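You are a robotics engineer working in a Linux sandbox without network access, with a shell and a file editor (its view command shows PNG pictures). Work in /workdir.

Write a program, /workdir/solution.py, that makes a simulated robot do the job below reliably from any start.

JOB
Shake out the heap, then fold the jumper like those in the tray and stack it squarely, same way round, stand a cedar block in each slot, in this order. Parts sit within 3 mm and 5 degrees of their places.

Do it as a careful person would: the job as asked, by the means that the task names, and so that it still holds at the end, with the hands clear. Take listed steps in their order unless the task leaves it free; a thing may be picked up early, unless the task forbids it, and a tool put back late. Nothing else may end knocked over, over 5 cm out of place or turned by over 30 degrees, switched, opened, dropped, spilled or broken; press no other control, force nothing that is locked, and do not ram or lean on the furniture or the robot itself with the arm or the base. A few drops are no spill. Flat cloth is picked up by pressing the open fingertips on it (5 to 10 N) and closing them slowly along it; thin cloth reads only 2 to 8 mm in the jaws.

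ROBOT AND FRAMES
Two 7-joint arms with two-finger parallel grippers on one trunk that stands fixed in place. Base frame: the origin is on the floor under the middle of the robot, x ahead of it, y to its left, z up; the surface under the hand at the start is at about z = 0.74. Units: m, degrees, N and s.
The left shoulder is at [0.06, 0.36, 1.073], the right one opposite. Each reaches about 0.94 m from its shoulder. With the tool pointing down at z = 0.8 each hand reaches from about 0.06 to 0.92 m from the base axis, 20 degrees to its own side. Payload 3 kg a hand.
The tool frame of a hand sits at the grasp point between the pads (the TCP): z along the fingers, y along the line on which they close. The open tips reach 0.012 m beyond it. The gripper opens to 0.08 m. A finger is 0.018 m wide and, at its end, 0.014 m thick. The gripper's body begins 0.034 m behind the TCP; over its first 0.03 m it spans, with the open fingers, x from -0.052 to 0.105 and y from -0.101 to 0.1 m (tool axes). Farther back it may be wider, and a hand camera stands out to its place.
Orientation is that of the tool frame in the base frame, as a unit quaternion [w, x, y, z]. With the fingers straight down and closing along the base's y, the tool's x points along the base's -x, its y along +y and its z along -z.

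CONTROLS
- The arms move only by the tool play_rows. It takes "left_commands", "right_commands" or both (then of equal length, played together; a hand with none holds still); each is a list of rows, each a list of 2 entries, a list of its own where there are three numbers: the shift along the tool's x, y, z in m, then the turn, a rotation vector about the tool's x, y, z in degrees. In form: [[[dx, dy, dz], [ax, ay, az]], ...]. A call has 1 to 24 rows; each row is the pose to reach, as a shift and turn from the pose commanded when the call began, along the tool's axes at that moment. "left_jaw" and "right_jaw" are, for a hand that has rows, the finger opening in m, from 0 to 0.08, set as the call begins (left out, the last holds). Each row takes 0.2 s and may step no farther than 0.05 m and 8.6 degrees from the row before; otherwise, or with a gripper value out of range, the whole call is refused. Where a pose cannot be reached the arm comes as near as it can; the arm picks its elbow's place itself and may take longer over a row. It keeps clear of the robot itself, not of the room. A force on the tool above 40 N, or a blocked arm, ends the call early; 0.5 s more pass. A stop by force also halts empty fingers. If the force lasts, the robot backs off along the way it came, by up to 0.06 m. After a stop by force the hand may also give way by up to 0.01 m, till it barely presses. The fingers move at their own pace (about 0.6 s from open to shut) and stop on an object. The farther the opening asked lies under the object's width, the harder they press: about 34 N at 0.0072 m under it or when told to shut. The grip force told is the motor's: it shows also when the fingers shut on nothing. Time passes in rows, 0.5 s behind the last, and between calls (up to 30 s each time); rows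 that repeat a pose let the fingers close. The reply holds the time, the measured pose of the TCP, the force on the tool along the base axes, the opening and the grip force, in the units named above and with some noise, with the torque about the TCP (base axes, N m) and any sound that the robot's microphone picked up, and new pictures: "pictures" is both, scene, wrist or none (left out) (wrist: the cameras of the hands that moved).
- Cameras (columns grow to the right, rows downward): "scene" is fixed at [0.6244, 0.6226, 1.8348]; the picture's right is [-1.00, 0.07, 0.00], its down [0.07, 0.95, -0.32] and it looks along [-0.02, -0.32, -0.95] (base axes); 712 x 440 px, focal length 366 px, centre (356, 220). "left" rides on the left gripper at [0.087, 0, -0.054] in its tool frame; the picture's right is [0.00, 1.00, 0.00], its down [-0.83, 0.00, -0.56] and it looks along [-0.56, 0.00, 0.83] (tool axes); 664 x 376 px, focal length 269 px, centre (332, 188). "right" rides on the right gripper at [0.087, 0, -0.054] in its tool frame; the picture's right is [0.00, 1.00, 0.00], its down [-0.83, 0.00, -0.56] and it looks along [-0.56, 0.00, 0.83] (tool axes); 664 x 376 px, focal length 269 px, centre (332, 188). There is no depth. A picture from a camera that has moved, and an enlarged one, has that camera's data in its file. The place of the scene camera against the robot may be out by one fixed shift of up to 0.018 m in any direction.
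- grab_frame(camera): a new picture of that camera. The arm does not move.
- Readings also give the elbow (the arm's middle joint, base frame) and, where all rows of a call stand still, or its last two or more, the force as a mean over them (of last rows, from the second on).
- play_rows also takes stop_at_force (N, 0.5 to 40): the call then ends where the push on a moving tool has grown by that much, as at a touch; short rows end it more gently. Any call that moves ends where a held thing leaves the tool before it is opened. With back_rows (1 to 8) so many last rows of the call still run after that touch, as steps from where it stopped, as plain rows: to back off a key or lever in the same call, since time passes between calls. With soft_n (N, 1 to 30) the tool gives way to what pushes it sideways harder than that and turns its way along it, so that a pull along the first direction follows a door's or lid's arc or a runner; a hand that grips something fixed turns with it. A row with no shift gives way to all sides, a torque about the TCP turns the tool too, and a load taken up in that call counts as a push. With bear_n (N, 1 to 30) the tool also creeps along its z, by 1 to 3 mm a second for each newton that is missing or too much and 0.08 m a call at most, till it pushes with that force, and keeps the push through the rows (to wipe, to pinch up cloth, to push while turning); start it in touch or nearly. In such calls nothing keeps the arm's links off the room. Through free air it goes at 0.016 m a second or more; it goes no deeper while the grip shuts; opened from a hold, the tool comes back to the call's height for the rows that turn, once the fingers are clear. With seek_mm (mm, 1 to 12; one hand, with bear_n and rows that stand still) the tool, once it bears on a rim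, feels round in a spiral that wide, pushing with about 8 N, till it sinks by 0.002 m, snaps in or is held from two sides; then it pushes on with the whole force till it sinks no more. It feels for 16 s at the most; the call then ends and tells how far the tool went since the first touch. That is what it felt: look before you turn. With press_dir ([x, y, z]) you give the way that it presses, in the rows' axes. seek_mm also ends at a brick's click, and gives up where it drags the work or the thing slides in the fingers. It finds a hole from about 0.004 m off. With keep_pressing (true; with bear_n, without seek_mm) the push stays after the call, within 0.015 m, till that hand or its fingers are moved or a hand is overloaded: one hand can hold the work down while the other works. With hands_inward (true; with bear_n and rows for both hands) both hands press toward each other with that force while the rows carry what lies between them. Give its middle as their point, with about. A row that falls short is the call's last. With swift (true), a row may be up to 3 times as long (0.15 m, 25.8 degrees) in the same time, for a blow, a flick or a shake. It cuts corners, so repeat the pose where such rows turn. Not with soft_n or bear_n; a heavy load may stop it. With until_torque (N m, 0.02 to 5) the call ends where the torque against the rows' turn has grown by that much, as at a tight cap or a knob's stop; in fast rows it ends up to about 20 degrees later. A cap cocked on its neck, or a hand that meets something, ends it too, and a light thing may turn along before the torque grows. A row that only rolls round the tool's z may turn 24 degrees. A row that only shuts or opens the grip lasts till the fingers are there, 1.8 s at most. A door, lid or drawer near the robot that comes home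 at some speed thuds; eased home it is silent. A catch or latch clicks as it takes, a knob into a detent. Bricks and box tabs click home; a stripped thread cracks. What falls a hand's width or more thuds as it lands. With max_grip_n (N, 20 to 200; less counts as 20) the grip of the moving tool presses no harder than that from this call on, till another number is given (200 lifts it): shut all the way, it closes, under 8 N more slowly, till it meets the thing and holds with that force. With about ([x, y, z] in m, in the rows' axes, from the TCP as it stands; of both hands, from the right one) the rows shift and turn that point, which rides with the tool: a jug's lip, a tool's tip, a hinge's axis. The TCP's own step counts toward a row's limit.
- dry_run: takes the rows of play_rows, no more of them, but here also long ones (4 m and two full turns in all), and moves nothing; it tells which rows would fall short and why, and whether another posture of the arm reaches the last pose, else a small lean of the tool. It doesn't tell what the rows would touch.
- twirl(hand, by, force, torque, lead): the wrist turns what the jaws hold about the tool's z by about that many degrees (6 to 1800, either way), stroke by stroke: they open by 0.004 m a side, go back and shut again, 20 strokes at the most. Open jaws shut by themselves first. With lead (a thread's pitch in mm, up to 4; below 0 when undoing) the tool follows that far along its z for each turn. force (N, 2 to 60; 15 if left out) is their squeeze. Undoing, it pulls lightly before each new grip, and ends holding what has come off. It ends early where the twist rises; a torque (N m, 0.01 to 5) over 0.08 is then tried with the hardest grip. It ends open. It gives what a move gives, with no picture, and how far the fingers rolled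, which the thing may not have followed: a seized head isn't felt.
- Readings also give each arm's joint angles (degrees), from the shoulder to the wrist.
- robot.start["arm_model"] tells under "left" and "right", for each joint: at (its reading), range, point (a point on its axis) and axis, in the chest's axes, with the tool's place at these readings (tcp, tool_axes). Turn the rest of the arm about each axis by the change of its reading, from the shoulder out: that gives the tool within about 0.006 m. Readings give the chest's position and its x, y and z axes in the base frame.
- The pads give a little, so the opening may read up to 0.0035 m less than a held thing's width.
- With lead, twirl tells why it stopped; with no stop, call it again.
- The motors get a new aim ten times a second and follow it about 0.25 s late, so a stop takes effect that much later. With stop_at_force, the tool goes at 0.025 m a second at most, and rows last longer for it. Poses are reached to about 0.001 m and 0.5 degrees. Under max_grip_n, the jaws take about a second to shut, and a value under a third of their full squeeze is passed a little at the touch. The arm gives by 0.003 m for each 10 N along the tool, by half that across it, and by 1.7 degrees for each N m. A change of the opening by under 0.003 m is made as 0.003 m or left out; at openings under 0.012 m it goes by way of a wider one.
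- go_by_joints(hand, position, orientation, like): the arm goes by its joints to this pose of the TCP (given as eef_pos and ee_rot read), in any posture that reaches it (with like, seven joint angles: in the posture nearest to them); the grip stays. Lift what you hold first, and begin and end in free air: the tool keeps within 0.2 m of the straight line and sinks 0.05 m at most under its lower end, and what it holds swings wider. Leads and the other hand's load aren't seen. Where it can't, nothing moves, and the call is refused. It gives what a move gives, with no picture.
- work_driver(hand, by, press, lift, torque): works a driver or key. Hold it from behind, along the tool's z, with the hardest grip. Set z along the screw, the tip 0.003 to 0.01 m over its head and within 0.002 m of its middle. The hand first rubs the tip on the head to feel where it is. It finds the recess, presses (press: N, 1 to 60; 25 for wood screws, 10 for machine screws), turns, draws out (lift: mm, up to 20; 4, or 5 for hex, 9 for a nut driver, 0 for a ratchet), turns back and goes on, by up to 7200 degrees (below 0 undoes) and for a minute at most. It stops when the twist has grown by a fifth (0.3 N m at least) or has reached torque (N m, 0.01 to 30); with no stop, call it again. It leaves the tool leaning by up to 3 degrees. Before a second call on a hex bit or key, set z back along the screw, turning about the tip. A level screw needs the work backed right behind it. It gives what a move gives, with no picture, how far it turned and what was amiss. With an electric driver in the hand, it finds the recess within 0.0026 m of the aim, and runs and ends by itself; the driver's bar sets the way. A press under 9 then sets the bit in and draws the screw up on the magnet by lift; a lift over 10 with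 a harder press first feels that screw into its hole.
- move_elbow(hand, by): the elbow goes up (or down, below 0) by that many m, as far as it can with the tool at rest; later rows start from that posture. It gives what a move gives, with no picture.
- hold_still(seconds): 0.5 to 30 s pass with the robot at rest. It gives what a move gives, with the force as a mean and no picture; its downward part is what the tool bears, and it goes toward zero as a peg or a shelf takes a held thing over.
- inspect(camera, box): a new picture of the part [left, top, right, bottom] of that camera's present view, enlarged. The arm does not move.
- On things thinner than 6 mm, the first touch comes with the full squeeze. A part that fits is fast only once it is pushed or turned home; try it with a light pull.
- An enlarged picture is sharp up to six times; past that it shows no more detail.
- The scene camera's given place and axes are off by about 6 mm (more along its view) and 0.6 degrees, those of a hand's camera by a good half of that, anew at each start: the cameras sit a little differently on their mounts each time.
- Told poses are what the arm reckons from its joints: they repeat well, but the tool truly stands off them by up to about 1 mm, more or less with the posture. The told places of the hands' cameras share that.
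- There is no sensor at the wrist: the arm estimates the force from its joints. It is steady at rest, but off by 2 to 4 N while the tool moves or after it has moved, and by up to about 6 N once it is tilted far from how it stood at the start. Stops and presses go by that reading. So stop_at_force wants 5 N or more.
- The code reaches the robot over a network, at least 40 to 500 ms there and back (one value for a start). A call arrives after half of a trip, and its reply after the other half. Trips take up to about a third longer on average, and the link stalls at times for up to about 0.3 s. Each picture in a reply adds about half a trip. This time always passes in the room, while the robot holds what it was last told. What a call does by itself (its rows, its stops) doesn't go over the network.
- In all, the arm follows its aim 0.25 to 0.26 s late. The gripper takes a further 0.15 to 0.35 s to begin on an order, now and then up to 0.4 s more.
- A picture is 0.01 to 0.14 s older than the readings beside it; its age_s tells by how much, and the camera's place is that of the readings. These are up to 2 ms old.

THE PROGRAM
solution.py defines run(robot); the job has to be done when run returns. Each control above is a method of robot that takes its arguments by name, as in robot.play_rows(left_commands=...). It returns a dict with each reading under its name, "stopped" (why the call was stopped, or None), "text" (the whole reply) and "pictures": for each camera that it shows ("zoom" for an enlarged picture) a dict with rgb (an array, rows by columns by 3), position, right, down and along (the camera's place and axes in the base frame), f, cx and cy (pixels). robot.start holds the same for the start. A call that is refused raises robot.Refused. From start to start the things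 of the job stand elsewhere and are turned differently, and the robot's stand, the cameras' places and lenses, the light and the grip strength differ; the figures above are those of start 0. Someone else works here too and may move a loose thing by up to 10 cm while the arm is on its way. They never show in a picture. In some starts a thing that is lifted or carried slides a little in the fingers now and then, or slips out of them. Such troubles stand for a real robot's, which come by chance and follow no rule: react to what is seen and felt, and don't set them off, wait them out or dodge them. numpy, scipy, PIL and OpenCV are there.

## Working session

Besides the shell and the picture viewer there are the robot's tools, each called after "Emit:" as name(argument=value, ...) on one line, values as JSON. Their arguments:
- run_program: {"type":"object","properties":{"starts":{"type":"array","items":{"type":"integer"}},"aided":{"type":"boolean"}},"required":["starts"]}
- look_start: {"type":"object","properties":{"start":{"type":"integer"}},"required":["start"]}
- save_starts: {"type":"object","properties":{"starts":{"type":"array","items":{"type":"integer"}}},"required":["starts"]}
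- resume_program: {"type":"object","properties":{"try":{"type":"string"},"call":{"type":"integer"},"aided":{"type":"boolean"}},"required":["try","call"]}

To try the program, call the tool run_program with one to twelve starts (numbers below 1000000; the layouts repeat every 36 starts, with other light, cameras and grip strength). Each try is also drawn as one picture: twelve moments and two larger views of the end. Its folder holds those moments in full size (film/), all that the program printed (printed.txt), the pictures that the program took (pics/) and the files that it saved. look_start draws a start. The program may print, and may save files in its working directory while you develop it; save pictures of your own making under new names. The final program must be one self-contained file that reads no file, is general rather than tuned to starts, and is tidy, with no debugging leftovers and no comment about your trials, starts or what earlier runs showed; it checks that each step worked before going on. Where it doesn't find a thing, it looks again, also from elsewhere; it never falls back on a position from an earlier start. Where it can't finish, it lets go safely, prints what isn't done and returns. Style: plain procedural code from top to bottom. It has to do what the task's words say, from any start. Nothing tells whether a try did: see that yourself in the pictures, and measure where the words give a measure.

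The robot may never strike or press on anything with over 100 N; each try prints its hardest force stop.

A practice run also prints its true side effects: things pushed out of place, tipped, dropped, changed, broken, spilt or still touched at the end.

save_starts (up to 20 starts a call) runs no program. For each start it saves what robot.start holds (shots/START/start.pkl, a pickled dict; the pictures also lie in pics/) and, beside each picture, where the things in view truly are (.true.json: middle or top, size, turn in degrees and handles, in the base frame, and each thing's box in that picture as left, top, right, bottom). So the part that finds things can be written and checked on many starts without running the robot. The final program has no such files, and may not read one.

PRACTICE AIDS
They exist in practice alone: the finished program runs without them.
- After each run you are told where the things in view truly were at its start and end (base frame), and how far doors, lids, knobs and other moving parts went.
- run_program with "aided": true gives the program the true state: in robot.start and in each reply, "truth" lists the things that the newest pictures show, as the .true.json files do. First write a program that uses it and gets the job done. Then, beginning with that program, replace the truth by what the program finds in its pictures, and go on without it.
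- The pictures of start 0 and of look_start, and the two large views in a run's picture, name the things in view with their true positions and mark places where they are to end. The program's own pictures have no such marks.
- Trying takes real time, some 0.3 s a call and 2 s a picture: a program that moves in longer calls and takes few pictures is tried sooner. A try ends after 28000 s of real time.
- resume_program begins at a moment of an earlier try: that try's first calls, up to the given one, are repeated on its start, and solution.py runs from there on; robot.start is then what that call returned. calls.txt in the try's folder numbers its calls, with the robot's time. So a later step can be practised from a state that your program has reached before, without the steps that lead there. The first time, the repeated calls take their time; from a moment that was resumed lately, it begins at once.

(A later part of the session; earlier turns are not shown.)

```bash
cd /workdir && ls && wc -l src/*.py dev/*.py solution.py && cat src/cloth.py
```

```text
dev
pics
runs
shots
solution.py
src
start0
tmp
view
   229 src/blocks.py
    80 src/blockvision.py
   396 src/cloth.py
   126 src/clothvision.py
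   382 src/core.py
    85 src/survey.py
    81 src/tray.py
    11 dev/build.py
     8 dev/cv.py
    44 dev/dry.py
   187 dev/exp3.py
    33 dev/exp4.py
    22 dev/exp5.py
    14 dev/exp6.py
    44 dev/exp7.py
    24 dev/exp8.py
    16 dev/exp9.py
    33 dev/exp_common.py
    31 dev/fake.py
    67 dev/lib0.py
    11 dev/lint.py
    14 dev/mont.py
    12 dev/pick.py
    21 dev/sheet.py
    13 dev/snaps.py
    20 dev/vis.py
  1444 solution.py
  3448 total
# ---------------------------------------------------------------- handling cloth

def tip_pose(hand, xy, floor, yaw, lean=0.0):
    """The pose with both fingertips on a place, leaned along the hand's heading as far as the arm needs."""
    pose = within_reach(hand, make_pose(xy, floor + 0.012, yaw, heading(yaw) * lean), heading(yaw))
    tilt = np.radians(np.linalg.norm(pose[4:]))
    return shifted(pose, *(-0.012 * np.sin(tilt) * unit(pose[4:])), 0.012 * (np.cos(tilt) - 1) + 0.009 * np.sin(tilt))


def lay_pose(hand, xy, floor, yaw, lean=(0.0, 0.0)):
    """The pose with the fingertips over a place, high enough for the body of a leaning gripper."""
    pose = within_reach(hand, make_pose(xy, floor + 0.012, yaw, lean))
    return shifted(pose, dz=max(TABLE + 0.012 - body_height(pose), 0.0))


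def strain(hand, pose):
    """How badly a pose on the table suits the arm, counted in degrees of lean."""
    return np.linalg.norm(pose[4:]) + 3000 * (overreach(hand, pose) + max(TABLE + 0.005 - body_height(pose), 0.0))


def best_pinch(hands, xy, closing, slack, near=0.0, ends=()):
    """The hand and the pose that pinch best at a place, closing near a line; the first hand is preferred."""
    choices = []
    for hand in hands:
        onward = max([strain(hand, lay_pose(hand, end, TABLE, 0.0)) for end in ends], default=0.0)
        for turn in range(-slack, slack + 1, 15):
            for yaw in jaw_yaws(hand, xy, heading(bearing(closing) + turn)):
                pose = tip_pose(hand, xy, TABLE, yaw)
                cost = strain(hand, pose) + 0.5 * onward + 0.4 * abs(turn) + 0.1 * abs(yaw - near)
                choices.append((cost + 10 * hands.index(hand), hand, pose))
    return min(choices, key=lambda choice: choice[0])[1:]


def park(hand):
    """Takes a hand out of the other's way."""
    if not arrived(hand, within_reach(hand, rest_pose(hand))):
        travel(hand, rest_pose(hand))


def come_over(goals):
    """Brings the hands over these poses; a hand that has none makes way."""
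    if len(goals) == 1:
        park(OTHER[next(iter(goals))])
    middle = np.mean([pose[1] for pose in goals.values()])
    for hand in sorted(goals, key=lambda hand: SIDE[hand] * (pose_of(hand)[1] - middle)):
        travel(hand, shifted(goals[hand], dy=0.05 * SIDE[hand] * (len(goals) - 1), dz=0.16))


def holds_cloth(hand):
    return 0.0009 < reading(hand, "width") < 0.022


def check_hold(hands):
    if not all(holds_cloth(hand) for hand in hands):
        raise Trouble("the cloth has slipped from the fingers")


def let_go(hands, opening=0.03):
    """Opens the fingers and lifts them off the cloth."""
    set_jaws(dict.fromkeys(hands, opening))
    move({hand: shifted(pose_of(hand), dz=0.05) for hand in hands}, step=0.02)


def pinch(goals, opening, thickness=0.003):
    """Presses the open fingertips on the cloth at these poses and shuts them along it."""
    move({hand: [shifted(pose, dz=0.06), shifted(pose, dz=thickness + 0.005)] for hand, pose in goals.items()},
         jaw=dict.fromkeys(goals, opening))
    for _ in range(5):
        play({hand: [None] * 4 for hand in goals}, bear_n=7)
        if all(reading(hand, "ft_force")[2] > 4 or pose_of(hand)[2] < goals[hand][2] + 0.002 for hand in goals):
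            break
    for _ in range(4):
        if not set_jaws(dict.fromkeys(goals, 0.0), rows=3, bear_n=7)["stopped"]:
            break
    log("pinch", {h: (pose_of(h) - goals[h])[:3] for h in goals}, [reading(h, "width") for h in goals])  # dev
    if not all(holds_cloth(hand) for hand in goals):
        let_go(goals, opening)
        raise Missed("no cloth is between the pads")


def lay_over(grips, ends, rise, opening):
    """Lays the pinched cloth over on a bow and lets go of it."""
    try:
        move({hand: arc(grips[hand], ends[hand], rise, 12) for hand in grips}, step=0.035, hold=1)
        check_hold(grips)
    finally:
        let_go(grips, opening)


def carry(start, closing, end, rise, turn=0.0):
    """Pinches the cloth with one hand and lays it over to another place, turned as far as the wrist allows."""
    hand, grip = best_pinch(HANDS, start, closing, 45, -turn / 2, [end])
    yaw = [yaw for yaw in grip[3] + turn * np.linspace(0, 1, 7) if yaw == grip[3] or wrist_room(hand, end, yaw) > 20][-1]
    come_over({hand: grip})
    pinch({hand: grip}, 0.03)
    lay_over({hand: grip}, {hand: lay_pose(hand, end, TABLE + 0.012, yaw)}, rise, 0.025)


def see_jumper(spot, height):
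    """The map of the jumper from a new picture of this place."""
    park("right")
    return cloth_map(look("left", spot, height), spot)


# ---------------------------------------------------------------- shaking the jumper out
# Hung by its cuffs the jumper doubles over at the armpits. It is laid down so, and then
# opened by its hem: that leaves it on its face, with the collar toward the robot.

def choose_bench():
    """Sets the place on the bare table where both hands can work on the jumper."""
    x, y = STATE["tray"][:2]
    STATE["middle"] = y + np.interp(y, [-0.71, -0.65, -0.38, -0.28, -0.16, -0.06], [0.6, 0.54, 0.54, 0.44, 0.44, 0.4])
    STATE["bench"] = np.array([max(0.52 - 0.4 * max(STATE["middle"] - 0.18, 0.0), x + 0.03), STATE["middle"]])


def find_jumper(spot):
    """The map of the jumper; it is sought at this place first, then all over the table."""
    places = [spot] + [STATE["home"][:2] + offset for offset in ((0.3, 0.75), (0.1, 0.7), (0.3, 0.35), (0.05, 0.35))]
    for place in places:
        try:
            cloth = see_jumper(place, 0.5)
        except Trouble:
            continue
        middle = covered(cloth).mean(0)
        return cloth if np.linalg.norm(middle - place) < 0.12 else see_jumper(middle, 0.5)
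    raise Trouble("the jumper is not to be seen")


def take_end(spot, side):
    """Pinches the end that sticks out to one side with the left hand; gives the yaw at which its far edge faces right."""
    cloth = find_jumper(spot)
    end, way = cloth_tip(cloth, np.array([0.0, side]))
    bunched = np.linalg.norm(end - covered(cloth).mean(0)) < 0.2
    if bunched:
        cloth = see_jumper((end + covered(cloth).mean(0)) / 2, 0.27)
        end, way = cloth_tip(cloth, np.array([0.0, side]))
    grip = best_pinch(["left"], end, across(way) if bunched else way, 60, 80.0 if bunched else 0.0)[1]
    come_over({"left": grip})
    pinch({"left": grip}, 0.05 if bunched else 0.03, 0.01 if bunched else 0.004)
    log("end", end, bearing(way), grip)  # dev
    return np.clip(wrap(grip[3] - bearing(way) + 90 * side - 30) - 60, -110, 45)


def drape(yaw):
    """Lifts the jumper clear by the left hand and trails it over the table; gives its far end, which is a cuff.
    If the jumper spans its full width, the left hand holds the other."""
    y = STATE["middle"]
    low = pose_of("left")
    high = make_pose((0.5, max(y - 0.22, -0.22)), 1.55, yaw)
    move({"left": [at_height(low, 0.9), at_height(0.75 * low + 0.25 * high, 1.2), high]}, hold=8)
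    check_hold(["left"])
    move({"left": [shifted(high, dy=0.04, dz=-0.11), make_pose((0.5, y + 0.07), 1.3, yaw),
                   make_pose((0.5, y + 0.36), 1.08, yaw)]}, step=0.04)
    check_hold(["left"])
    spot = np.array([0.5, y - 0.17])
    end, way = cloth_tip(cloth_map(look("right", spot, 0.35), spot), np.array([0.0, -1.0]))
    log("far end", end - STATE["bench"], bearing(way), thing("blue jumper"))  # dev
    if end[1] > y - 0.08:
        raise Trouble("the left hand holds no cuff")
    return end, way


def take_cuff(end, way):
    """Pinches the trailing cuff with the right hand; gives the yaw at which its sleeve hangs untwisted."""
    untwist = STATE["v"]["untwist"]
    grip = best_pinch(["right"], end, way, 45, 180.0 if untwist else 0.0)[1]
    travel("right", shifted(grip, dz=0.16))
    insist(pinch, {"right": grip}, 0.03)
    return np.clip(wrap(grip[3] - bearing(way) - 180.0) + untwist - 90, 0, 135) if untwist else 0.0


def put_down():
    """Lays whatever cloth the hands still hold down on the bench, and frees both."""
    holding = [hand for hand in HANDS if holds_cloth(hand) and pose_of(hand)[2] > 0.8]
    aside = 0.25 if len(holding) < 2 else min((pose_of("left")[1] - pose_of("right")[1]) / 2, 0.25)
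    paths = {}
    for hand in HANDS:
        pose = pose_of(hand)
        end = np.r_[STATE["bench"] + [0.0, aside * SIDE[hand]], 0.8, pose[3:]]
        if hand in holding:
            paths[hand] = [at_height(pose, max(pose[2], 1.15)), at_height(end, 1.15), end]
        elif attempt(let_go, [hand], 0.05):
            attempt(park, hand)
    if holding:
        attempt(move, paths)
        attempt(let_go, holding, 0.05)


def shake_and_lay(yaws):
    """Shakes the jumper between the hands and draws it onto the table."""
    def by_cuffs(*steps):
        return {hand: [make_pose(STATE["bench"] + [ahead, SIDE[hand] * aside], z, yaws[hand]) for ahead, aside, z in steps]
                for hand in HANDS}

    move(by_cuffs((0.03, 0.28, 1.15), (0.03, 0.335, 1.2)))
    play({hand: [shifted(pose_of(hand), dz=0.05 * k) for k in (1, 1, -1, -1, 1, 1, -1, -1, 0, 0, 0)] for hand in HANDS},
         swift=True)
    check_hold(HANDS)
    aside = np.clip(STATE["middle"] - STATE["tray"][1] - 0.16, 0.25, 0.32)
    ahead = np.sqrt(0.214 ** 2 - (aside - 0.15) ** 2)
    move(by_cuffs((-0.2, 0.335, 1.14)), hold=2)
    move(by_cuffs((-0.2, 0.335, 1.09), (-0.19, 0.335, 1.03), (ahead - 0.02, aside + 0.005, 0.8), (ahead, aside, 0.768)),
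         step=0.035)
    check_hold(HANDS)
    let_go(HANDS, 0.04)


def open_by_hem():
    """Turns the hem of the doubled jumper over to the far side; gives the place that the jumper should then have."""
    cloth = see_jumper(STATE["bench"] - [0.05, 0.0], 0.5)
    corners = hem_corners(cloth)
    along = corners["left"] - corners["right"]
    hem = np.r_[(corners["left"] + corners["right"]) / 2, bearing(along) - 90]
    fold = far_fold(cloth, hem)
    depth = np.linalg.norm(fold[:2] - hem[:2])
    log("hem", hem, np.linalg.norm(along), fold, depth, thing("blue jumper"))  # dev
    if not (0.2 < np.linalg.norm(along) < 0.31 and 0.17 < depth < 0.24 and abs(hem[2]) < 25 and abs(fold[2] - hem[2]) < 10):
        raise Trouble("the hem does not lie straight")
    grips, ends = {}, {}
    for hand in HANDS:
        start, end = placed(hem, [(u, SIDE[hand] * (np.linalg.norm(along) / 2 - 0.014)) for u in (0.006, 2 * depth)])
        grips[hand] = best_pinch([hand], start, heading(hem[2]), 15, -90 * SIDE[hand])[1]
        ends[hand] = lay_pose(hand, end, TABLE + 0.014, grips[hand][3])
    come_over(grips)
    pinch(grips, 0.045)
    lay_over(grips, ends, 0.14, 0.04)
    return np.r_[placed(hem, (depth - 0.136, 0.0)), (hem[2] + fold[2]) / 2]


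def shake_out(spot):
    """Shakes the heap out and lays the jumper flat on its face; gives its place."""
    side = -1.0
    for tries in range(STATE["v"]["tries"]):
        try:
            yaw = insist(take_end, spot, side)
            spot, side = STATE["bench"], -1.0
            cuff = drape(yaw + STATE["v"]["drape"])
            side = 1.0
            shake_and_lay({"left": yaw, "right": take_cuff(*cuff)})
            guess = insist(open_by_hem)
            place, shoulders, flanks = fit_body(see_jumper(placed(guess, (0.17, 0.0)), 0.5), guess)
            log("flat", place, own(guess, place), place[2] - guess[2], shoulders, flanks, thing("blue jumper"))  # dev
            if shoulders.min() > 0.035:
                side = -1.0
            elif shoulders.max() < 0.008 + 0.004 * tries and flanks.max() < 0.012:
                seam = front_seam(look("left", placed(place, (0.04, 0.0)), 0.22), place, TABLE + 0.004, 0.02)
                log("seam", seam)  # dev
                if seam[0] < 0.012:
                    return place
                side = -1.0
        except Trouble as trouble:
            log("trouble", trouble)  # dev
            put_down()
    raise Trouble("the jumper does not come to lie flat")


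# ---------------------------------------------------------------- folding

CREASE = 0.085                          # of the side folds, from the jumper's middle line
APART = 0.064                           # of the two hands on folded cloth, from its middle line


def fold_flap(place, side, u, edge):
    """Folds the cloth's edge at this point in over the side crease."""
    start, end = placed(place, [(u, side * (edge - 0.005)), (u, side * min(2 * CREASE - edge + 0.003, 0.058))])
    carry(start, end - start, end, 0.035)


def fold_side(place, side):
    """Folds one side in: the shoulder, the hem's corner, then the sleeve across and down the back."""
    outward = side * across(heading(place[2]))
    insist(fold_flap, place, side, STATE["v"]["flap"], 0.151)
    cloth = see_jumper(placed(place, (0.19, side * 0.08)), 0.42)
    cuff, way = cloth_tip(cloth, outward)
    u = max(np.arange(0.28, 0.335, 0.01), key=lambda u: edge_at(cloth, place, side, u) + 0.15 * u)
    log("side", own(place, cuff), bearing(way), u, edge_at(cloth, place, side, u), thing("blue jumper"))  # dev
    if CREASE + 0.012 < edge_at(cloth, place, side, u) < 0.16:
        attempt(insist, fold_flap, place, side, u, edge_at(cloth, place, side, u))
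    for _ in range(3):
        turn = STATE["v"]["sleeve"]
        attempt(carry, cuff, way if turn else outward, placed(place, (0.29, -side * 0.045)), 0.12, side * turn)
        cloth = see_jumper(placed(place, (0.18, side * 0.03)), 0.42)
        if (side * own(place, covered(cloth))[:, 1]).max() < 0.14:
            return cloth
        cuff, way = cloth_tip(cloth, outward)
    raise Trouble("a sleeve does not stay folded in")


def tuck_in(cloth, place):
    """Folds in what still sticks out at the ends of the strip; gives its map."""
    for _ in range(3):
        edge, side, u = max((edge_at(cloth, place, side, u), side, u) for side in (1.0, -1.0)
                            for u in (0.04, 0.05, 0.06, 0.07, 0.27, 0.29, 0.31, 0.33))
        log("tuck", edge, side, u, np.round(1000 * widths(cloth, place, LENGTH)), thing("blue jumper"))  # dev
        if edge < CREASE + 0.016:
            break
        attempt(fold_flap, place, side, u, edge)
        cloth = see_jumper(placed(place, (0.175, 0.0)), 0.4)
    return cloth


def edge_grips(cloth, place, inset, floor=TABLE):
    """Poses of both hands, side by side on the near edge of the folded cloth, with the jaws closing across it."""
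    grips = {}
    for hand in HANDS:
        xy = placed(place, (near_edge(cloth, place, SIDE[hand] * APART) + inset, SIDE[hand] * APART))
        options = [tip_pose(hand, xy, floor, place[2] - (90 - turn) * SIDE[hand], 15.0) for turn in (0, 15, 30, 45)]
        grips[hand] = options[np.argmin([strain(hand, pose) + 4 * k for k, pose in enumerate(options)])]
    return grips


def carried(hand, grip, start, goal, shift, floor, back=0.0):
    """A grip on folded cloth, moved from one place to another and along it, with the fingertips at a height."""
    lean = heading(goal[2] - 90 * SIDE[hand]) * 15.0 - heading(goal[2]) * back
    return lay_pose(hand, placed(goal, own(start, grip) + [shift, 0.0]), floor, grip[3] + goal[2] - start[2], lean)


def fold_in_half(place):
    """Lays the collar end of the strip over onto its hem."""
    cloth = see_jumper(placed(place, (0.175, 0.0)), 0.4)
    strip, length = middle_line(cloth, place[2])
    log("strip", own(place, strip), strip[2] - place[2], length, np.round(1000 * widths(cloth, strip, length)))  # dev
    if not 0.32 < length < 0.39 or widths(cloth, strip, length).max() > 0.215:
        raise Trouble("the sides are not folded in neatly")
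    grips = edge_grips(cloth, strip, 0.01)
    ends = {hand: carried(hand, grip, strip, strip, length - 0.036 - 2 * own(strip, grip)[0], TABLE + 0.02)
            for hand, grip in grips.items()}
    come_over(grips)
    pinch(grips, 0.045, 0.008)
    lay_over(grips, ends, 0.12, 0.04)
    return np.r_[placed(strip, (0.75 * length, 0.0)), strip[2]]


def fold_jumper(place):
    """Folds the flat jumper as those in the tray are folded; gives its place."""
    fold_side(place, 1.0)
    tuck_in(fold_side(place, -1.0), place)
    return insist(fold_in_half, place)


# ---------------------------------------------------------------- stacking

def find_pile():
    park("left")
    pile = check_tray()[1]
    if pile is None:
        raise Trouble("the pile is not to be seen")
    STATE["pile"] = pile
    log("pile", pile, thing("folded jumper"))  # dev


def lift_by_fold(place):
    """Takes the folded jumper by the corners of its fold and lets it hang; gives the grips, its place and its size."""
    cloth = see_jumper(place, 0.33)
    pack, size = box_around(covered(cloth), place[2])
    log("pack", pack, size, cloth[1].sum() * CELL ** 2 / size.prod(), thing("blue jumper"))  # dev
    grips = edge_grips(cloth, pack, 0.012)
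    come_over(grips)
    pinch(grips, 0.045, 0.016)
    move({hand: [carried(hand, grip, pack, pack, shift, TABLE + height) for shift, height in
                 ((0.035, 0.08), (0.11, 0.15), (0.14, 0.27))] for hand, grip in grips.items()}, step=0.03)
    check_hold(HANDS)
    return grips, pack, size


def lay_on_pile(grips, pack, size):
    """Touches the hanging jumper's open end down on the far side of the pile and draws it flat."""
    pile = STATE["pile"]
    back = np.interp(pile[0], [0.36, 0.43], [10.0, 0.0])
    steps = ((0.176, 0.22, 0.0), (0.176, 0.153, 0.0), (0.126, 0.133, 0.0), (0.056, 0.073, 0.6), (-0.007, 0.01, 1.0))
    paths = {hand: [carried(hand, grip, pack, pile, shift, PILE_TOP + height, share * back) for shift, height, share in steps]
             for hand, grip in grips.items()}
    move({hand: path[0] for hand, path in paths.items()}, step=0.03, hold=4)
    check_hold(HANDS)
    move({hand: path[1:] for hand, path in paths.items()}, step=0.02, hold=1)
    check_hold(HANDS)
    let_go(HANDS, 0.045)
    move({hand: shifted(pose_of(hand), 0.05, 0.03 * SIDE[hand], 0.08) for hand in HANDS})


def overhang():
    """How far the stack's outline reaches beyond each edge of the pile: far, left, near, right."""
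    park("left")
    pile = STATE["pile"]
    picture = look("right", pile, 0.42)
    points = own(pile, blue_patches(picture, pile, (0.25, 0.25), PILE_TOP + 0.008)[0][0])
    return np.percentile(points @ [[1, 0, -1, 0], [0, 1, 0, -1]], 99.9, axis=0) - PILE_HALF


def stack_jumper(place):
    if STATE["tray"][1] < -0.48:
        park("left")
        slide_tray(np.r_[STATE["tray"][0], -0.41, STATE["tray"][2]])
    find_pile()
    lay_on_pile(*insist(lift_by_fold, place))
    log("overhang", overhang(), thing("blue jumper"), thing("folded jumper"))  # dev
```

```bash
cd /workdir && cat src/core.py && cat dev/exp9.py && cat dev/exp_common.py
```

```text
import cv2
import numpy as np
from scipy import ndimage
from scipy.optimize import least_squares, minimize
from scipy.spatial.transform import Rotation

HANDS = ("left", "right")
SIDE = {"left": 1.0, "right": -1.0}
OTHER = {"left": "right", "right": "left"}
SHOULDER = {"left": np.array([0.06, 0.36, 1.073]), "right": np.array([0.06, -0.36, 1.073])}
ARM_SPAN = (0.235, 0.697)               # shoulder to wrist: nearly folded, nearly straight
TABLE = 0.74
TOUCH = TABLE + 0.012                   # the TCP with the fingertips on the table
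CAMERA_ON_HAND = np.array([0.087, 0.0, -0.054])
HAND_BODY = np.array([[x, side * y, -0.034] for x, y in ((-0.052, 0.05), (-0.025, 0.1), (0.025, 0.1), (0.105, 0.05))
                      for side in (-1, 1)])
CELL = 0.002                            # the mesh of a map of the table
FINGERS_DOWN = Rotation.from_matrix(np.diag([-1.0, 1.0, -1.0]))

STATE = {}                              # the robot, its last reply and what has been measured


class Trouble(Exception):
    """A step did not work."""


class Missed(Trouble):
    """The fingers shut on nothing."""


def attempt(step, *arguments):
    """Runs a step that may fail without harm; tells whether it worked."""
    try:
        step(*arguments)
        return True
    except Trouble as trouble:
        log("attempt", step.__name__, trouble)  # dev
        return False


def insist(step, *arguments):
    """Runs a step, and twice more if the fingers miss."""
    for _ in range(2):
        try:
            return step(*arguments)
        except Missed:
            log("missed", step.__name__)  # dev
            continue
    return step(*arguments)


# ---------------------------------------------------------------- poses
# A pose is [x, y, z, yaw, lean x, lean y]. Yaw is the way the hand's camera faces; the jaws
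# close across it. The lean points where the fingers point, its length is the tilt in degrees.

def unit(v):
    v = np.asarray(v, float)
    return v / np.maximum(np.linalg.norm(v, axis=-1, keepdims=True), 1e-9)


def heading(degrees):
    return np.array([np.cos(np.radians(degrees)), np.sin(np.radians(degrees))])


def bearing(v):
    return float(np.degrees(np.arctan2(v[1], v[0])))


def across(v):
    return np.array([-v[1], v[0]])


def wrap(angle, period=360.0):
    return (angle + period / 2) % period - period / 2


def make_pose(xy, z, yaw=0.0, lean=(0.0, 0.0)):
    return np.array([xy[0], xy[1], z, yaw, lean[0], lean[1]], float)


def shifted(pose, dx=0.0, dy=0.0, dz=0.0):
    return pose + np.array([dx, dy, dz, 0.0, 0.0, 0.0])


def at_height(pose, z):
    return shifted(pose, dz=z - pose[2])


def rotation(poses):
    yaw, x, y = np.asarray(poses)[..., 3:].T
    lean = Rotation.from_rotvec(np.array([y, -x, 0 * x]).T, degrees=True)
    return lean * Rotation.from_rotvec(np.array([0 * x, 0 * x, yaw]).T, degrees=True) * FINGERS_DOWN


def reading(hand, name):
    return np.array(STATE["reply"][hand + "_" + name], float)


def tool_turn(hand):
    return Rotation.from_quat(np.roll(reading(hand, "ee_rot"), -1))


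def pose_of(hand):
    axes = tool_turn(hand).as_matrix()
    lean = unit(axes[:2, 2]) * np.degrees(np.arccos(np.clip(-axes[2, 2], -1, 1)))
    upright = Rotation.from_rotvec([-lean[1], lean[0], 0.0], degrees=True).as_matrix() @ axes
    last = STATE["yaw"][hand]
    position = reading(hand, "eef_pos")
    return make_pose(position, position[2], last + wrap(bearing(-upright[:2, 0]) - last), lean)


def stretch(hand, poses):
    """How far the wrist is from the shoulder with the tool at these poses."""
    tilt = np.radians(np.linalg.norm(poses[..., 4:], axis=-1, keepdims=True))
    fingers = np.concatenate([unit(poses[..., 4:]) * np.sin(tilt), -np.cos(tilt)], -1)
    flange = poses[..., :3] - 0.207 * fingers - SHOULDER[hand]
    along = (flange * fingers).sum(-1)
    return np.hypot(along, np.linalg.norm(flange - along[..., None] * fingers, axis=-1) - 0.088)


def overreach(hand, poses):
    """How far these poses lie outside of what the arm can reach."""
    span = stretch(hand, np.asarray(poses))
    return np.maximum(np.maximum(span - ARM_SPAN[1], ARM_SPAN[0] - span), 0.0)


def within_reach(hand, poses, way=None):
    """The poses, leaned out or in (or along a given way) as far as the arm needs."""
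    flat = np.atleast_2d(poses)
    outward = unit(flat[:, :2] - SHOULDER[hand][:2])
    way = outward if way is None else unit(way) * np.sign(outward @ way + 1e-9)[:, None]
    way = way * np.where(stretch(hand, flat) < ARM_SPAN[0], -1.0, 1.0)[:, None]
    tilts = np.arange(0.0, 80.0, 0.5)
    tried = np.repeat(flat[:, None], len(tilts), 1)
    tried[..., 4:] += way[:, None] * tilts[:, None]
    best = np.argmin(overreach(hand, tried) + 1e-4 * tilts, axis=1)
    return tried[np.arange(len(flat)), best].reshape(np.shape(poses))


def body_height(pose):
    """The height of the lowest corner of the gripper's body."""
    return pose[2] + rotation(pose).apply(HAND_BODY)[:, 2].min()


def wrist_room(hand, xy, yaw):
    """Degrees left before the wrist's last joint meets its stop."""
    middle = bearing(np.asarray(xy[:2]) - SHOULDER[hand][:2]) - 45.0 * SIDE[hand]
    return 164.0 - abs(yaw - middle)


def jaw_yaws(hand, xy, closing, near=0.0):
    """The yaws at which the jaws close along this line, the nearest to a preferred yaw first."""
    options = [wrap(bearing(closing) - 90.0, 180.0) + 180.0 * k for k in (-1, 0, 1)]
    return sorted((y for y in options if wrist_room(hand, xy, y) > 20), key=lambda y: abs(y - near))


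def tool_at(hand, angles):
    """The place and the axes of the tool at these joint angles."""
    model = STATE["robot"].start["arm_model"][hand]
    place, axes = np.array(model["tcp"]), np.array(model["tool_axes"]).T
    turns = np.array(model["axis"]) * (np.asarray(angles) - model["at"])[:, None]
    for point, turn in zip(model["point"][::-1], Rotation.from_rotvec(turns, degrees=True).as_matrix()[::-1]):
        place, axes = point + turn @ (place - point), turn @ axes
    return place + [0.0, 0.0, SHOULDER[hand][2]], axes


def easy_posture(hand, pose):
    """Joint angles for this pose with the elbow up and in one plane with the fingers."""
    facing = bearing(pose[:2] - SHOULDER[hand][:2])
    guess = np.array([-SIDE[hand] * facing, 20, 0, 110, 0, 45, SIDE[hand] * (pose[3] - facing)])
    wanted = rotation(pose).as_matrix()

    def misfit(angles):
        place, axes = tool_at(hand, angles)
        return np.r_[1000 * (place - pose[:3]), 100 * (axes - wanted).ravel(),
                     0.1 * angles[4], 0.05 * angles[2], 0.002 * (angles - guess)]

    return least_squares(misfit, guess, method="lm", max_nfev=200).x


# ---------------------------------------------------------------- moving

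def call(control, **arguments):
    """Calls one of the robot's controls and keeps its reply."""
    try:
        reply = getattr(STATE["robot"], control)(**arguments)
    except STATE["robot"].Refused as refusal:
        raise Trouble("the robot refuses: %s" % refusal) from None
    STATE["reply"] = {**STATE["reply"], "pictures": {}, **reply}
    return reply


def play(paths, jaw=None, **options):
    """One call: a list of poses for each hand, one a row; None keeps the hand where it is."""
    for hand, path in paths.items():
        origin, back = reading(hand, "eef_pos"), tool_turn(hand).inv()
        options[hand + "_commands"] = [
            [[0.0] * 3, [0.0] * 3] if pose is None else
            [back.apply(pose[:3] - origin).tolist(),
             (back * rotation(pose)).as_rotvec(degrees=True).tolist()] for pose in path]
        if jaw and hand in jaw:
            options[hand + "_jaw"] = float(jaw[hand])
    reply = call("play_rows", **options)
    for hand in paths:
        STATE["yaw"][hand] = unwound_yaw(hand)
    trace(paths, options)  # dev
    return reply


def unwound_yaw(hand):
    """The hand's yaw, counted on the turn that the wrist is on."""
    STATE["yaw"][hand] = bearing(reading(hand, "eef_pos") - SHOULDER[hand]) - 45.0 * SIDE[hand]
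    return pose_of(hand)[3]


def between(poses, places):
    return np.stack([np.interp(places, np.arange(len(poses)), column) for column in poses.T], -1)


def plan(goals, step):
    """Evenly paced rows through each hand's poses, and for each row how many it has passed."""
    legs = max(len(poses) for poses in goals.values())
    fine = np.linspace(0, legs, 30 * legs + 1)
    ways = {hand: within_reach(hand, between(np.array([pose_of(hand)] + list(poses)), fine))
            for hand, poses in goals.items()}
    cost = np.full(len(fine) - 1, 1e-6)
    for hand, way in ways.items():
        way[0] = pose_of(hand)
        turns = rotation(way)
        cost = np.maximum(cost, np.linalg.norm(np.diff(way[:, :3], axis=0), axis=1) / step)
        cost = np.maximum(cost, np.degrees((turns[:-1].inv() * turns[1:]).magnitude()) / 7.6)
    total = np.r_[0.0, np.cumsum(cost)]
    marks = np.linspace(0, total[-1], int(np.ceil(total[-1])) + 1)[1:]
    places = np.interp(marks, total, np.arange(len(total)))
    return {hand: between(way, places) for hand, way in ways.items()}, (places / 30).astype(int)


def arrived(hand, pose):
    turn = np.degrees((tool_turn(hand).inv() * rotation(pose)).magnitude())
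    return np.linalg.norm(reading(hand, "eef_pos") - pose[:3]) < 0.007 and turn < 4.0


def move(goals, step=0.045, hold=0, jaw=None, **options):
    """Takes each hand through its poses, in step with the other; a touch that is asked for ends the move."""
    goals = {hand: list(np.atleast_2d(poses)) for hand, poses in goals.items()}
    setbacks = 0
    while True:
        paths, passed = plan(goals, step)
        last = len(passed) + hold <= 24
        count = len(passed) if last else min(24, (len(passed) + 1) // 2)
        part = {h: list(path[:count]) + [path[-1]] * (hold * last) for h, path in paths.items()}
        asked = {name: value for name, value in options.items() if last or name != "pictures"}
        reply = play(part, jaw, **asked)
        if reply["stopped"]:
            if "stop_at_force" in options:
                return reply
            raise Trouble(reply["stopped"].split(";")[0])
        if all(arrived(hand, path[-1]) for hand, path in part.items()):
            if last:
                return reply
            done = passed[count - 1]
        else:
            setbacks += 1
            if setbacks > 3:
                raise Trouble("an arm cannot follow its way")
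            gaps = sum(np.linalg.norm(paths[h][:count, :3] - pose_of(h)[:3], axis=1) for h in paths)
            done = passed[np.argmin(gaps)]
        goals = {hand: poses[min(done, len(poses) - 1):] for hand, poses in goals.items()}


def swing(hand, pose):
    """Takes a hand to this pose by its joints, and the arm into an easy posture."""
    call("go_by_joints", hand=hand, position=pose[:3].tolist(),
         orientation=np.roll(rotation(pose).as_quat(), 1).tolist(), like=easy_posture(hand, pose).tolist())
    STATE["yaw"][hand] = unwound_yaw(hand)
    trace({hand: []}, {"goal": np.round(pose, 3).tolist()})  # dev


def travel(hand, pose):
    """Takes a hand up from the table and through free air to this pose."""
    if pose_of(hand)[2] < 0.895:
        move({hand: at_height(pose_of(hand), 0.92)})
    pose = within_reach(hand, pose)
    if not (attempt(swing, hand, pose) and arrived(hand, pose)):
        move({hand: pose})


def set_jaws(jaw, rows=1, **options):
    return play({hand: [None] * rows for hand in jaw}, jaw, **options)


def arc(start, end, rise, count=10):
    """Poses on a bow from start to end."""
    angles = np.pi * np.arange(1, count + 1) / count
    shares = 0.5 * angles / np.pi + 0.25 * (1 - np.cos(angles))
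    return [shifted(start + (end - start) * s, dz=rise * np.sin(a)) for s, a in zip(shares, angles)]


def rest_pose(hand):
    return make_pose((0.40, STATE["middle"] + 0.5 * SIDE[hand]), 1.1)


# ---------------------------------------------------------------- looking

def project(picture, points):
    d = np.asarray(points, float) - picture["position"]
    depth = np.maximum(d @ picture["along"], 1e-3)
    return np.stack([picture["cx"] + picture["f"] * (d @ picture["right"]) / depth,
                     picture["cy"] + picture["f"] * (d @ picture["down"]) / depth], -1)


def sample(picture, image, points):
    """What an image of this picture's size holds at these points in the room; 0 outside it."""
    u, v = np.moveaxis(project(picture, points) - 0.5, -1, 0)
    return ndimage.map_coordinates(np.asarray(image, np.float32), [v, u], order=1, output=float)


def in_view(picture, points):
    """Whether these points show in a hand's picture, clear of its border and of the fingers."""
    u, v = np.moveaxis(project(picture, points), -1, 0)
    height, width = picture["rgb"].shape[:2]
    return (u > 4) & (u < width - 4) & (v > 4) & (v < 0.67 * height)


def corrected(picture, mount):
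    """The picture with its camera shifted (m) and turned (radians) on its mount."""
    axes = np.array([picture["right"], picture["down"], picture["along"]])
    right, down, along = Rotation.from_rotvec(mount[3:]).as_matrix().T @ axes
    return dict(picture, position=picture["position"] + mount[:3] @ axes, right=right, down=down, along=along)


def grid(centre, half, z, cell):
    xs = centre[0] + np.arange(-half[0], half[0], cell)
    ys = centre[1] + np.arange(-half[1], half[1], cell)
    x, y = np.meshgrid(xs, ys, indexing="ij")
    return np.stack([x, y, np.full_like(x, z)], -1)


def log_colours(picture):
    return np.moveaxis(np.log(cv2.GaussianBlur(picture["rgb"].astype(np.float32), (0, 0), 0.8) + 4.0), -1, 0)


def is_blue(picture):
    r, g, b = log_colours(picture)
    return np.minimum(b - g, 0.5 * (b - r)) > 0.07


def is_green(picture):
    r, g, b = log_colours(picture)
    return (g - r > 0.03) & (g - b > 0.0)


def redness(picture):
    r, g, b = log_colours(picture)
    return r - 1.5 * g + 0.5 * b


def view_pose(hand, xy, height, yaw=0.0):
    """A pose from which the hand's camera sees this place from above, clear of the fingers."""
    poses = []
    for pitch in range(-24, 40, 2):
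        pose = make_pose((0, 0), 0, yaw, heading(yaw) * pitch)
        back = heading(yaw) * height * np.tan(np.radians(pitch + 24))
        pose[:3] = np.r_[np.asarray(xy[:2]) - back, TABLE + height] - rotation(pose).apply(CAMERA_ON_HAND)
        poses.append(pose)
    return poses[np.argmin(overreach(hand, poses))]


def picture_of(hand):
    """The hand's picture at this moment."""
    if hand not in STATE["reply"]["pictures"]:
        call("grab_frame", camera=hand)
    return corrected(STATE["reply"]["pictures"][hand], STATE["mount"][hand])


def look(hand, xy, height, yaw=0.0):
    """A picture of this place from above."""
    pose = view_pose(hand, xy, height, yaw)
    above = at_height(pose_of(hand), max(pose_of(hand)[2], min(pose[2], 0.92)))
    move({hand: [above, pose]}, hold=1, jaw={hand: 0.08}, pictures="wrist")
    snap(picture_of(hand))  # dev
    return picture_of(hand)
def var(drape,untwist,flap,sleeve): return dict(drape=drape,untwist=untwist,flap=flap,sleeve=sleeve,tries=3)
VAR={0:var(-25,0,0.115,0),34:var(-45,80,0.115,80),21:var(-25,80,0.09,80),28:var(-25,0,0.115,80),13:var(-25,80,0.115,0),2:var(-45,0,0.09,0),
     17:var(-25,80,0.115,80),1:var(0,80,0.09,80),15:var(-45,0,0.09,80),22:var(-45,80,0.115,0),9:var(0,80,0.115,80),30:var(-25,0,0.09,80)}
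def run(robot):
    STATE.update(robot=robot,reply=robot.start,yaw={'left':0.0,'right':0.0},mount={h:np.zeros(6) for h in HANDS}); t0=time.time()
    V=STATE['v']=VAR[which(robot)]
    try:
        find_tray(); STATE['home']=STATE['tray'].copy(); choose_bench(); log('bench',STATE['bench'],V)
        stack_jumper(fold_jumper(shake_out(STATE['home'][:2]+[0.3,0.74])))
        snap(look('right',STATE['pile'][:2]+[0.03,0],0.25),'end'); snap(look('right',STATE['pile'],0.25,90),'end2')
        log('real',int(time.time()-t0))
        if which(robot) in (1,30,0): stand_blocks(); slide_tray(STATE['home'])
        park('right')
    except Exception:
        import traceback; print(traceback.format_exc()[-300:])
    print('t',STATE['reply']['t'],'real',int(time.time()-t0))
import time, json, pickle
STARTS=__STARTS__
def fmt(x):
    if isinstance(x,np.ndarray): return str(np.round(x,4).tolist())
    if isinstance(x,(float,np.floating)): return '%.4f'%x
    if isinstance(x,dict): return '{'+', '.join('%s: %s'%(k,fmt(v)) for k,v in x.items())+'}'
    if isinstance(x,(list,tuple)): return '['+', '.join(fmt(v) for v in x)+']'
    return str(x)
def log(*a):
    with open('log.txt','a') as f: f.write('%6.1f %s\n'%(STATE['reply']['t'],' '.join(fmt(x) for x in a)))
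def which(robot):
    p=np.array(robot.start['left_eef_pos']+robot.start['right_eef_pos'])
    return min(STARTS,key=lambda s:np.abs(np.array(STARTS[s])-p).sum())
def thing(name,r=None): return [t for t in (r or STATE['reply']).get('truth',[]) if t['name']==name]
def trace(paths,options):
    r=STATE['reply']; STATE['calls']=STATE.get('calls',0)+1
    short=[l for l in r['text'].split('\n') if 'out of reach' in l or 'sound' in l]
    import sys; f=sys._getframe(2); names=[]
    while f and len(names)<3: names.append(f.f_code.co_name); f=f.f_back
    with open('trace.txt','a') as o:
        o.write('%3d %6.1f %s n%d %s'%(STATE['calls'],r['t'],'<'.join(names),len(next(iter(paths.values()))),{k:v for k,v in options.items() if 'commands' not in k}))
        for h in paths: o.write(' | %s %s F%s w%.4f q%s'%(h[0],np.round(pose_of(h),3).tolist()[:3]+np.round(pose_of(h)[3:]).astype(int).tolist(),r[h+'_ft_force'],r[h+'_width'],np.round(r[h+'_joint angles']).astype(int).tolist()))
        o.write(' %s %s\n'%('STOP '+r['stopped'][:110] if r['stopped'] else '','SHORT %s'%short if short else ''))
def rep(tag):
    r=STATE['reply']; log(tag,r['stopped'],*[f"{h[0]}:{r[h+'_eef_pos']} F{r[h+'_ft_force']} w{r[h+'_width']}" for h in HANDS])
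def snap(pic,tag=None,**more):
    import sys
    f=sys._getframe(1)
    while tag is None:
        if f.f_code.co_name not in ('look','<listcomp>','<dictcomp>'): tag=f.f_code.co_name
        f=f.f_back
    k=STATE['snap']=STATE.get('snap',0)+1
    pickle.dump(dict(more,tag=tag,pic=pic,truth=STATE['reply'].get('truth'),t=STATE['reply']['t'],tray=STATE.get('tray'),poses={h:pose_of(h) for h in HANDS}),open('snap%03d_%s.pkl'%(k,tag),'wb'))
```

```bash
cd /workdir && dev/b.sh src/clothvision.py src/cloth.py src/blockvision.py src/blocks.py dev/exp_common.py dev/exp9.py && python3 dev/lint.py; tail -20 solution.py | head -5
```

```text
unused ['json', 'minimize', 'rep']
    k=STATE['snap']=STATE.get('snap',0)+1
    pickle.dump(dict(more,tag=tag,pic=pic,truth=STATE['reply'].get('truth'),t=STATE['reply']['t'],tray=STATE.get('tray'),poses={h:pose_of(h) for h in HANDS}),open('snap%03d_%s.pkl'%(k,tag),'wb'))


def var(drape,untwist,flap,sleeve): return dict(drape=drape,untwist=untwist,flap=flap,sleeve=sleeve,tries=3)
```

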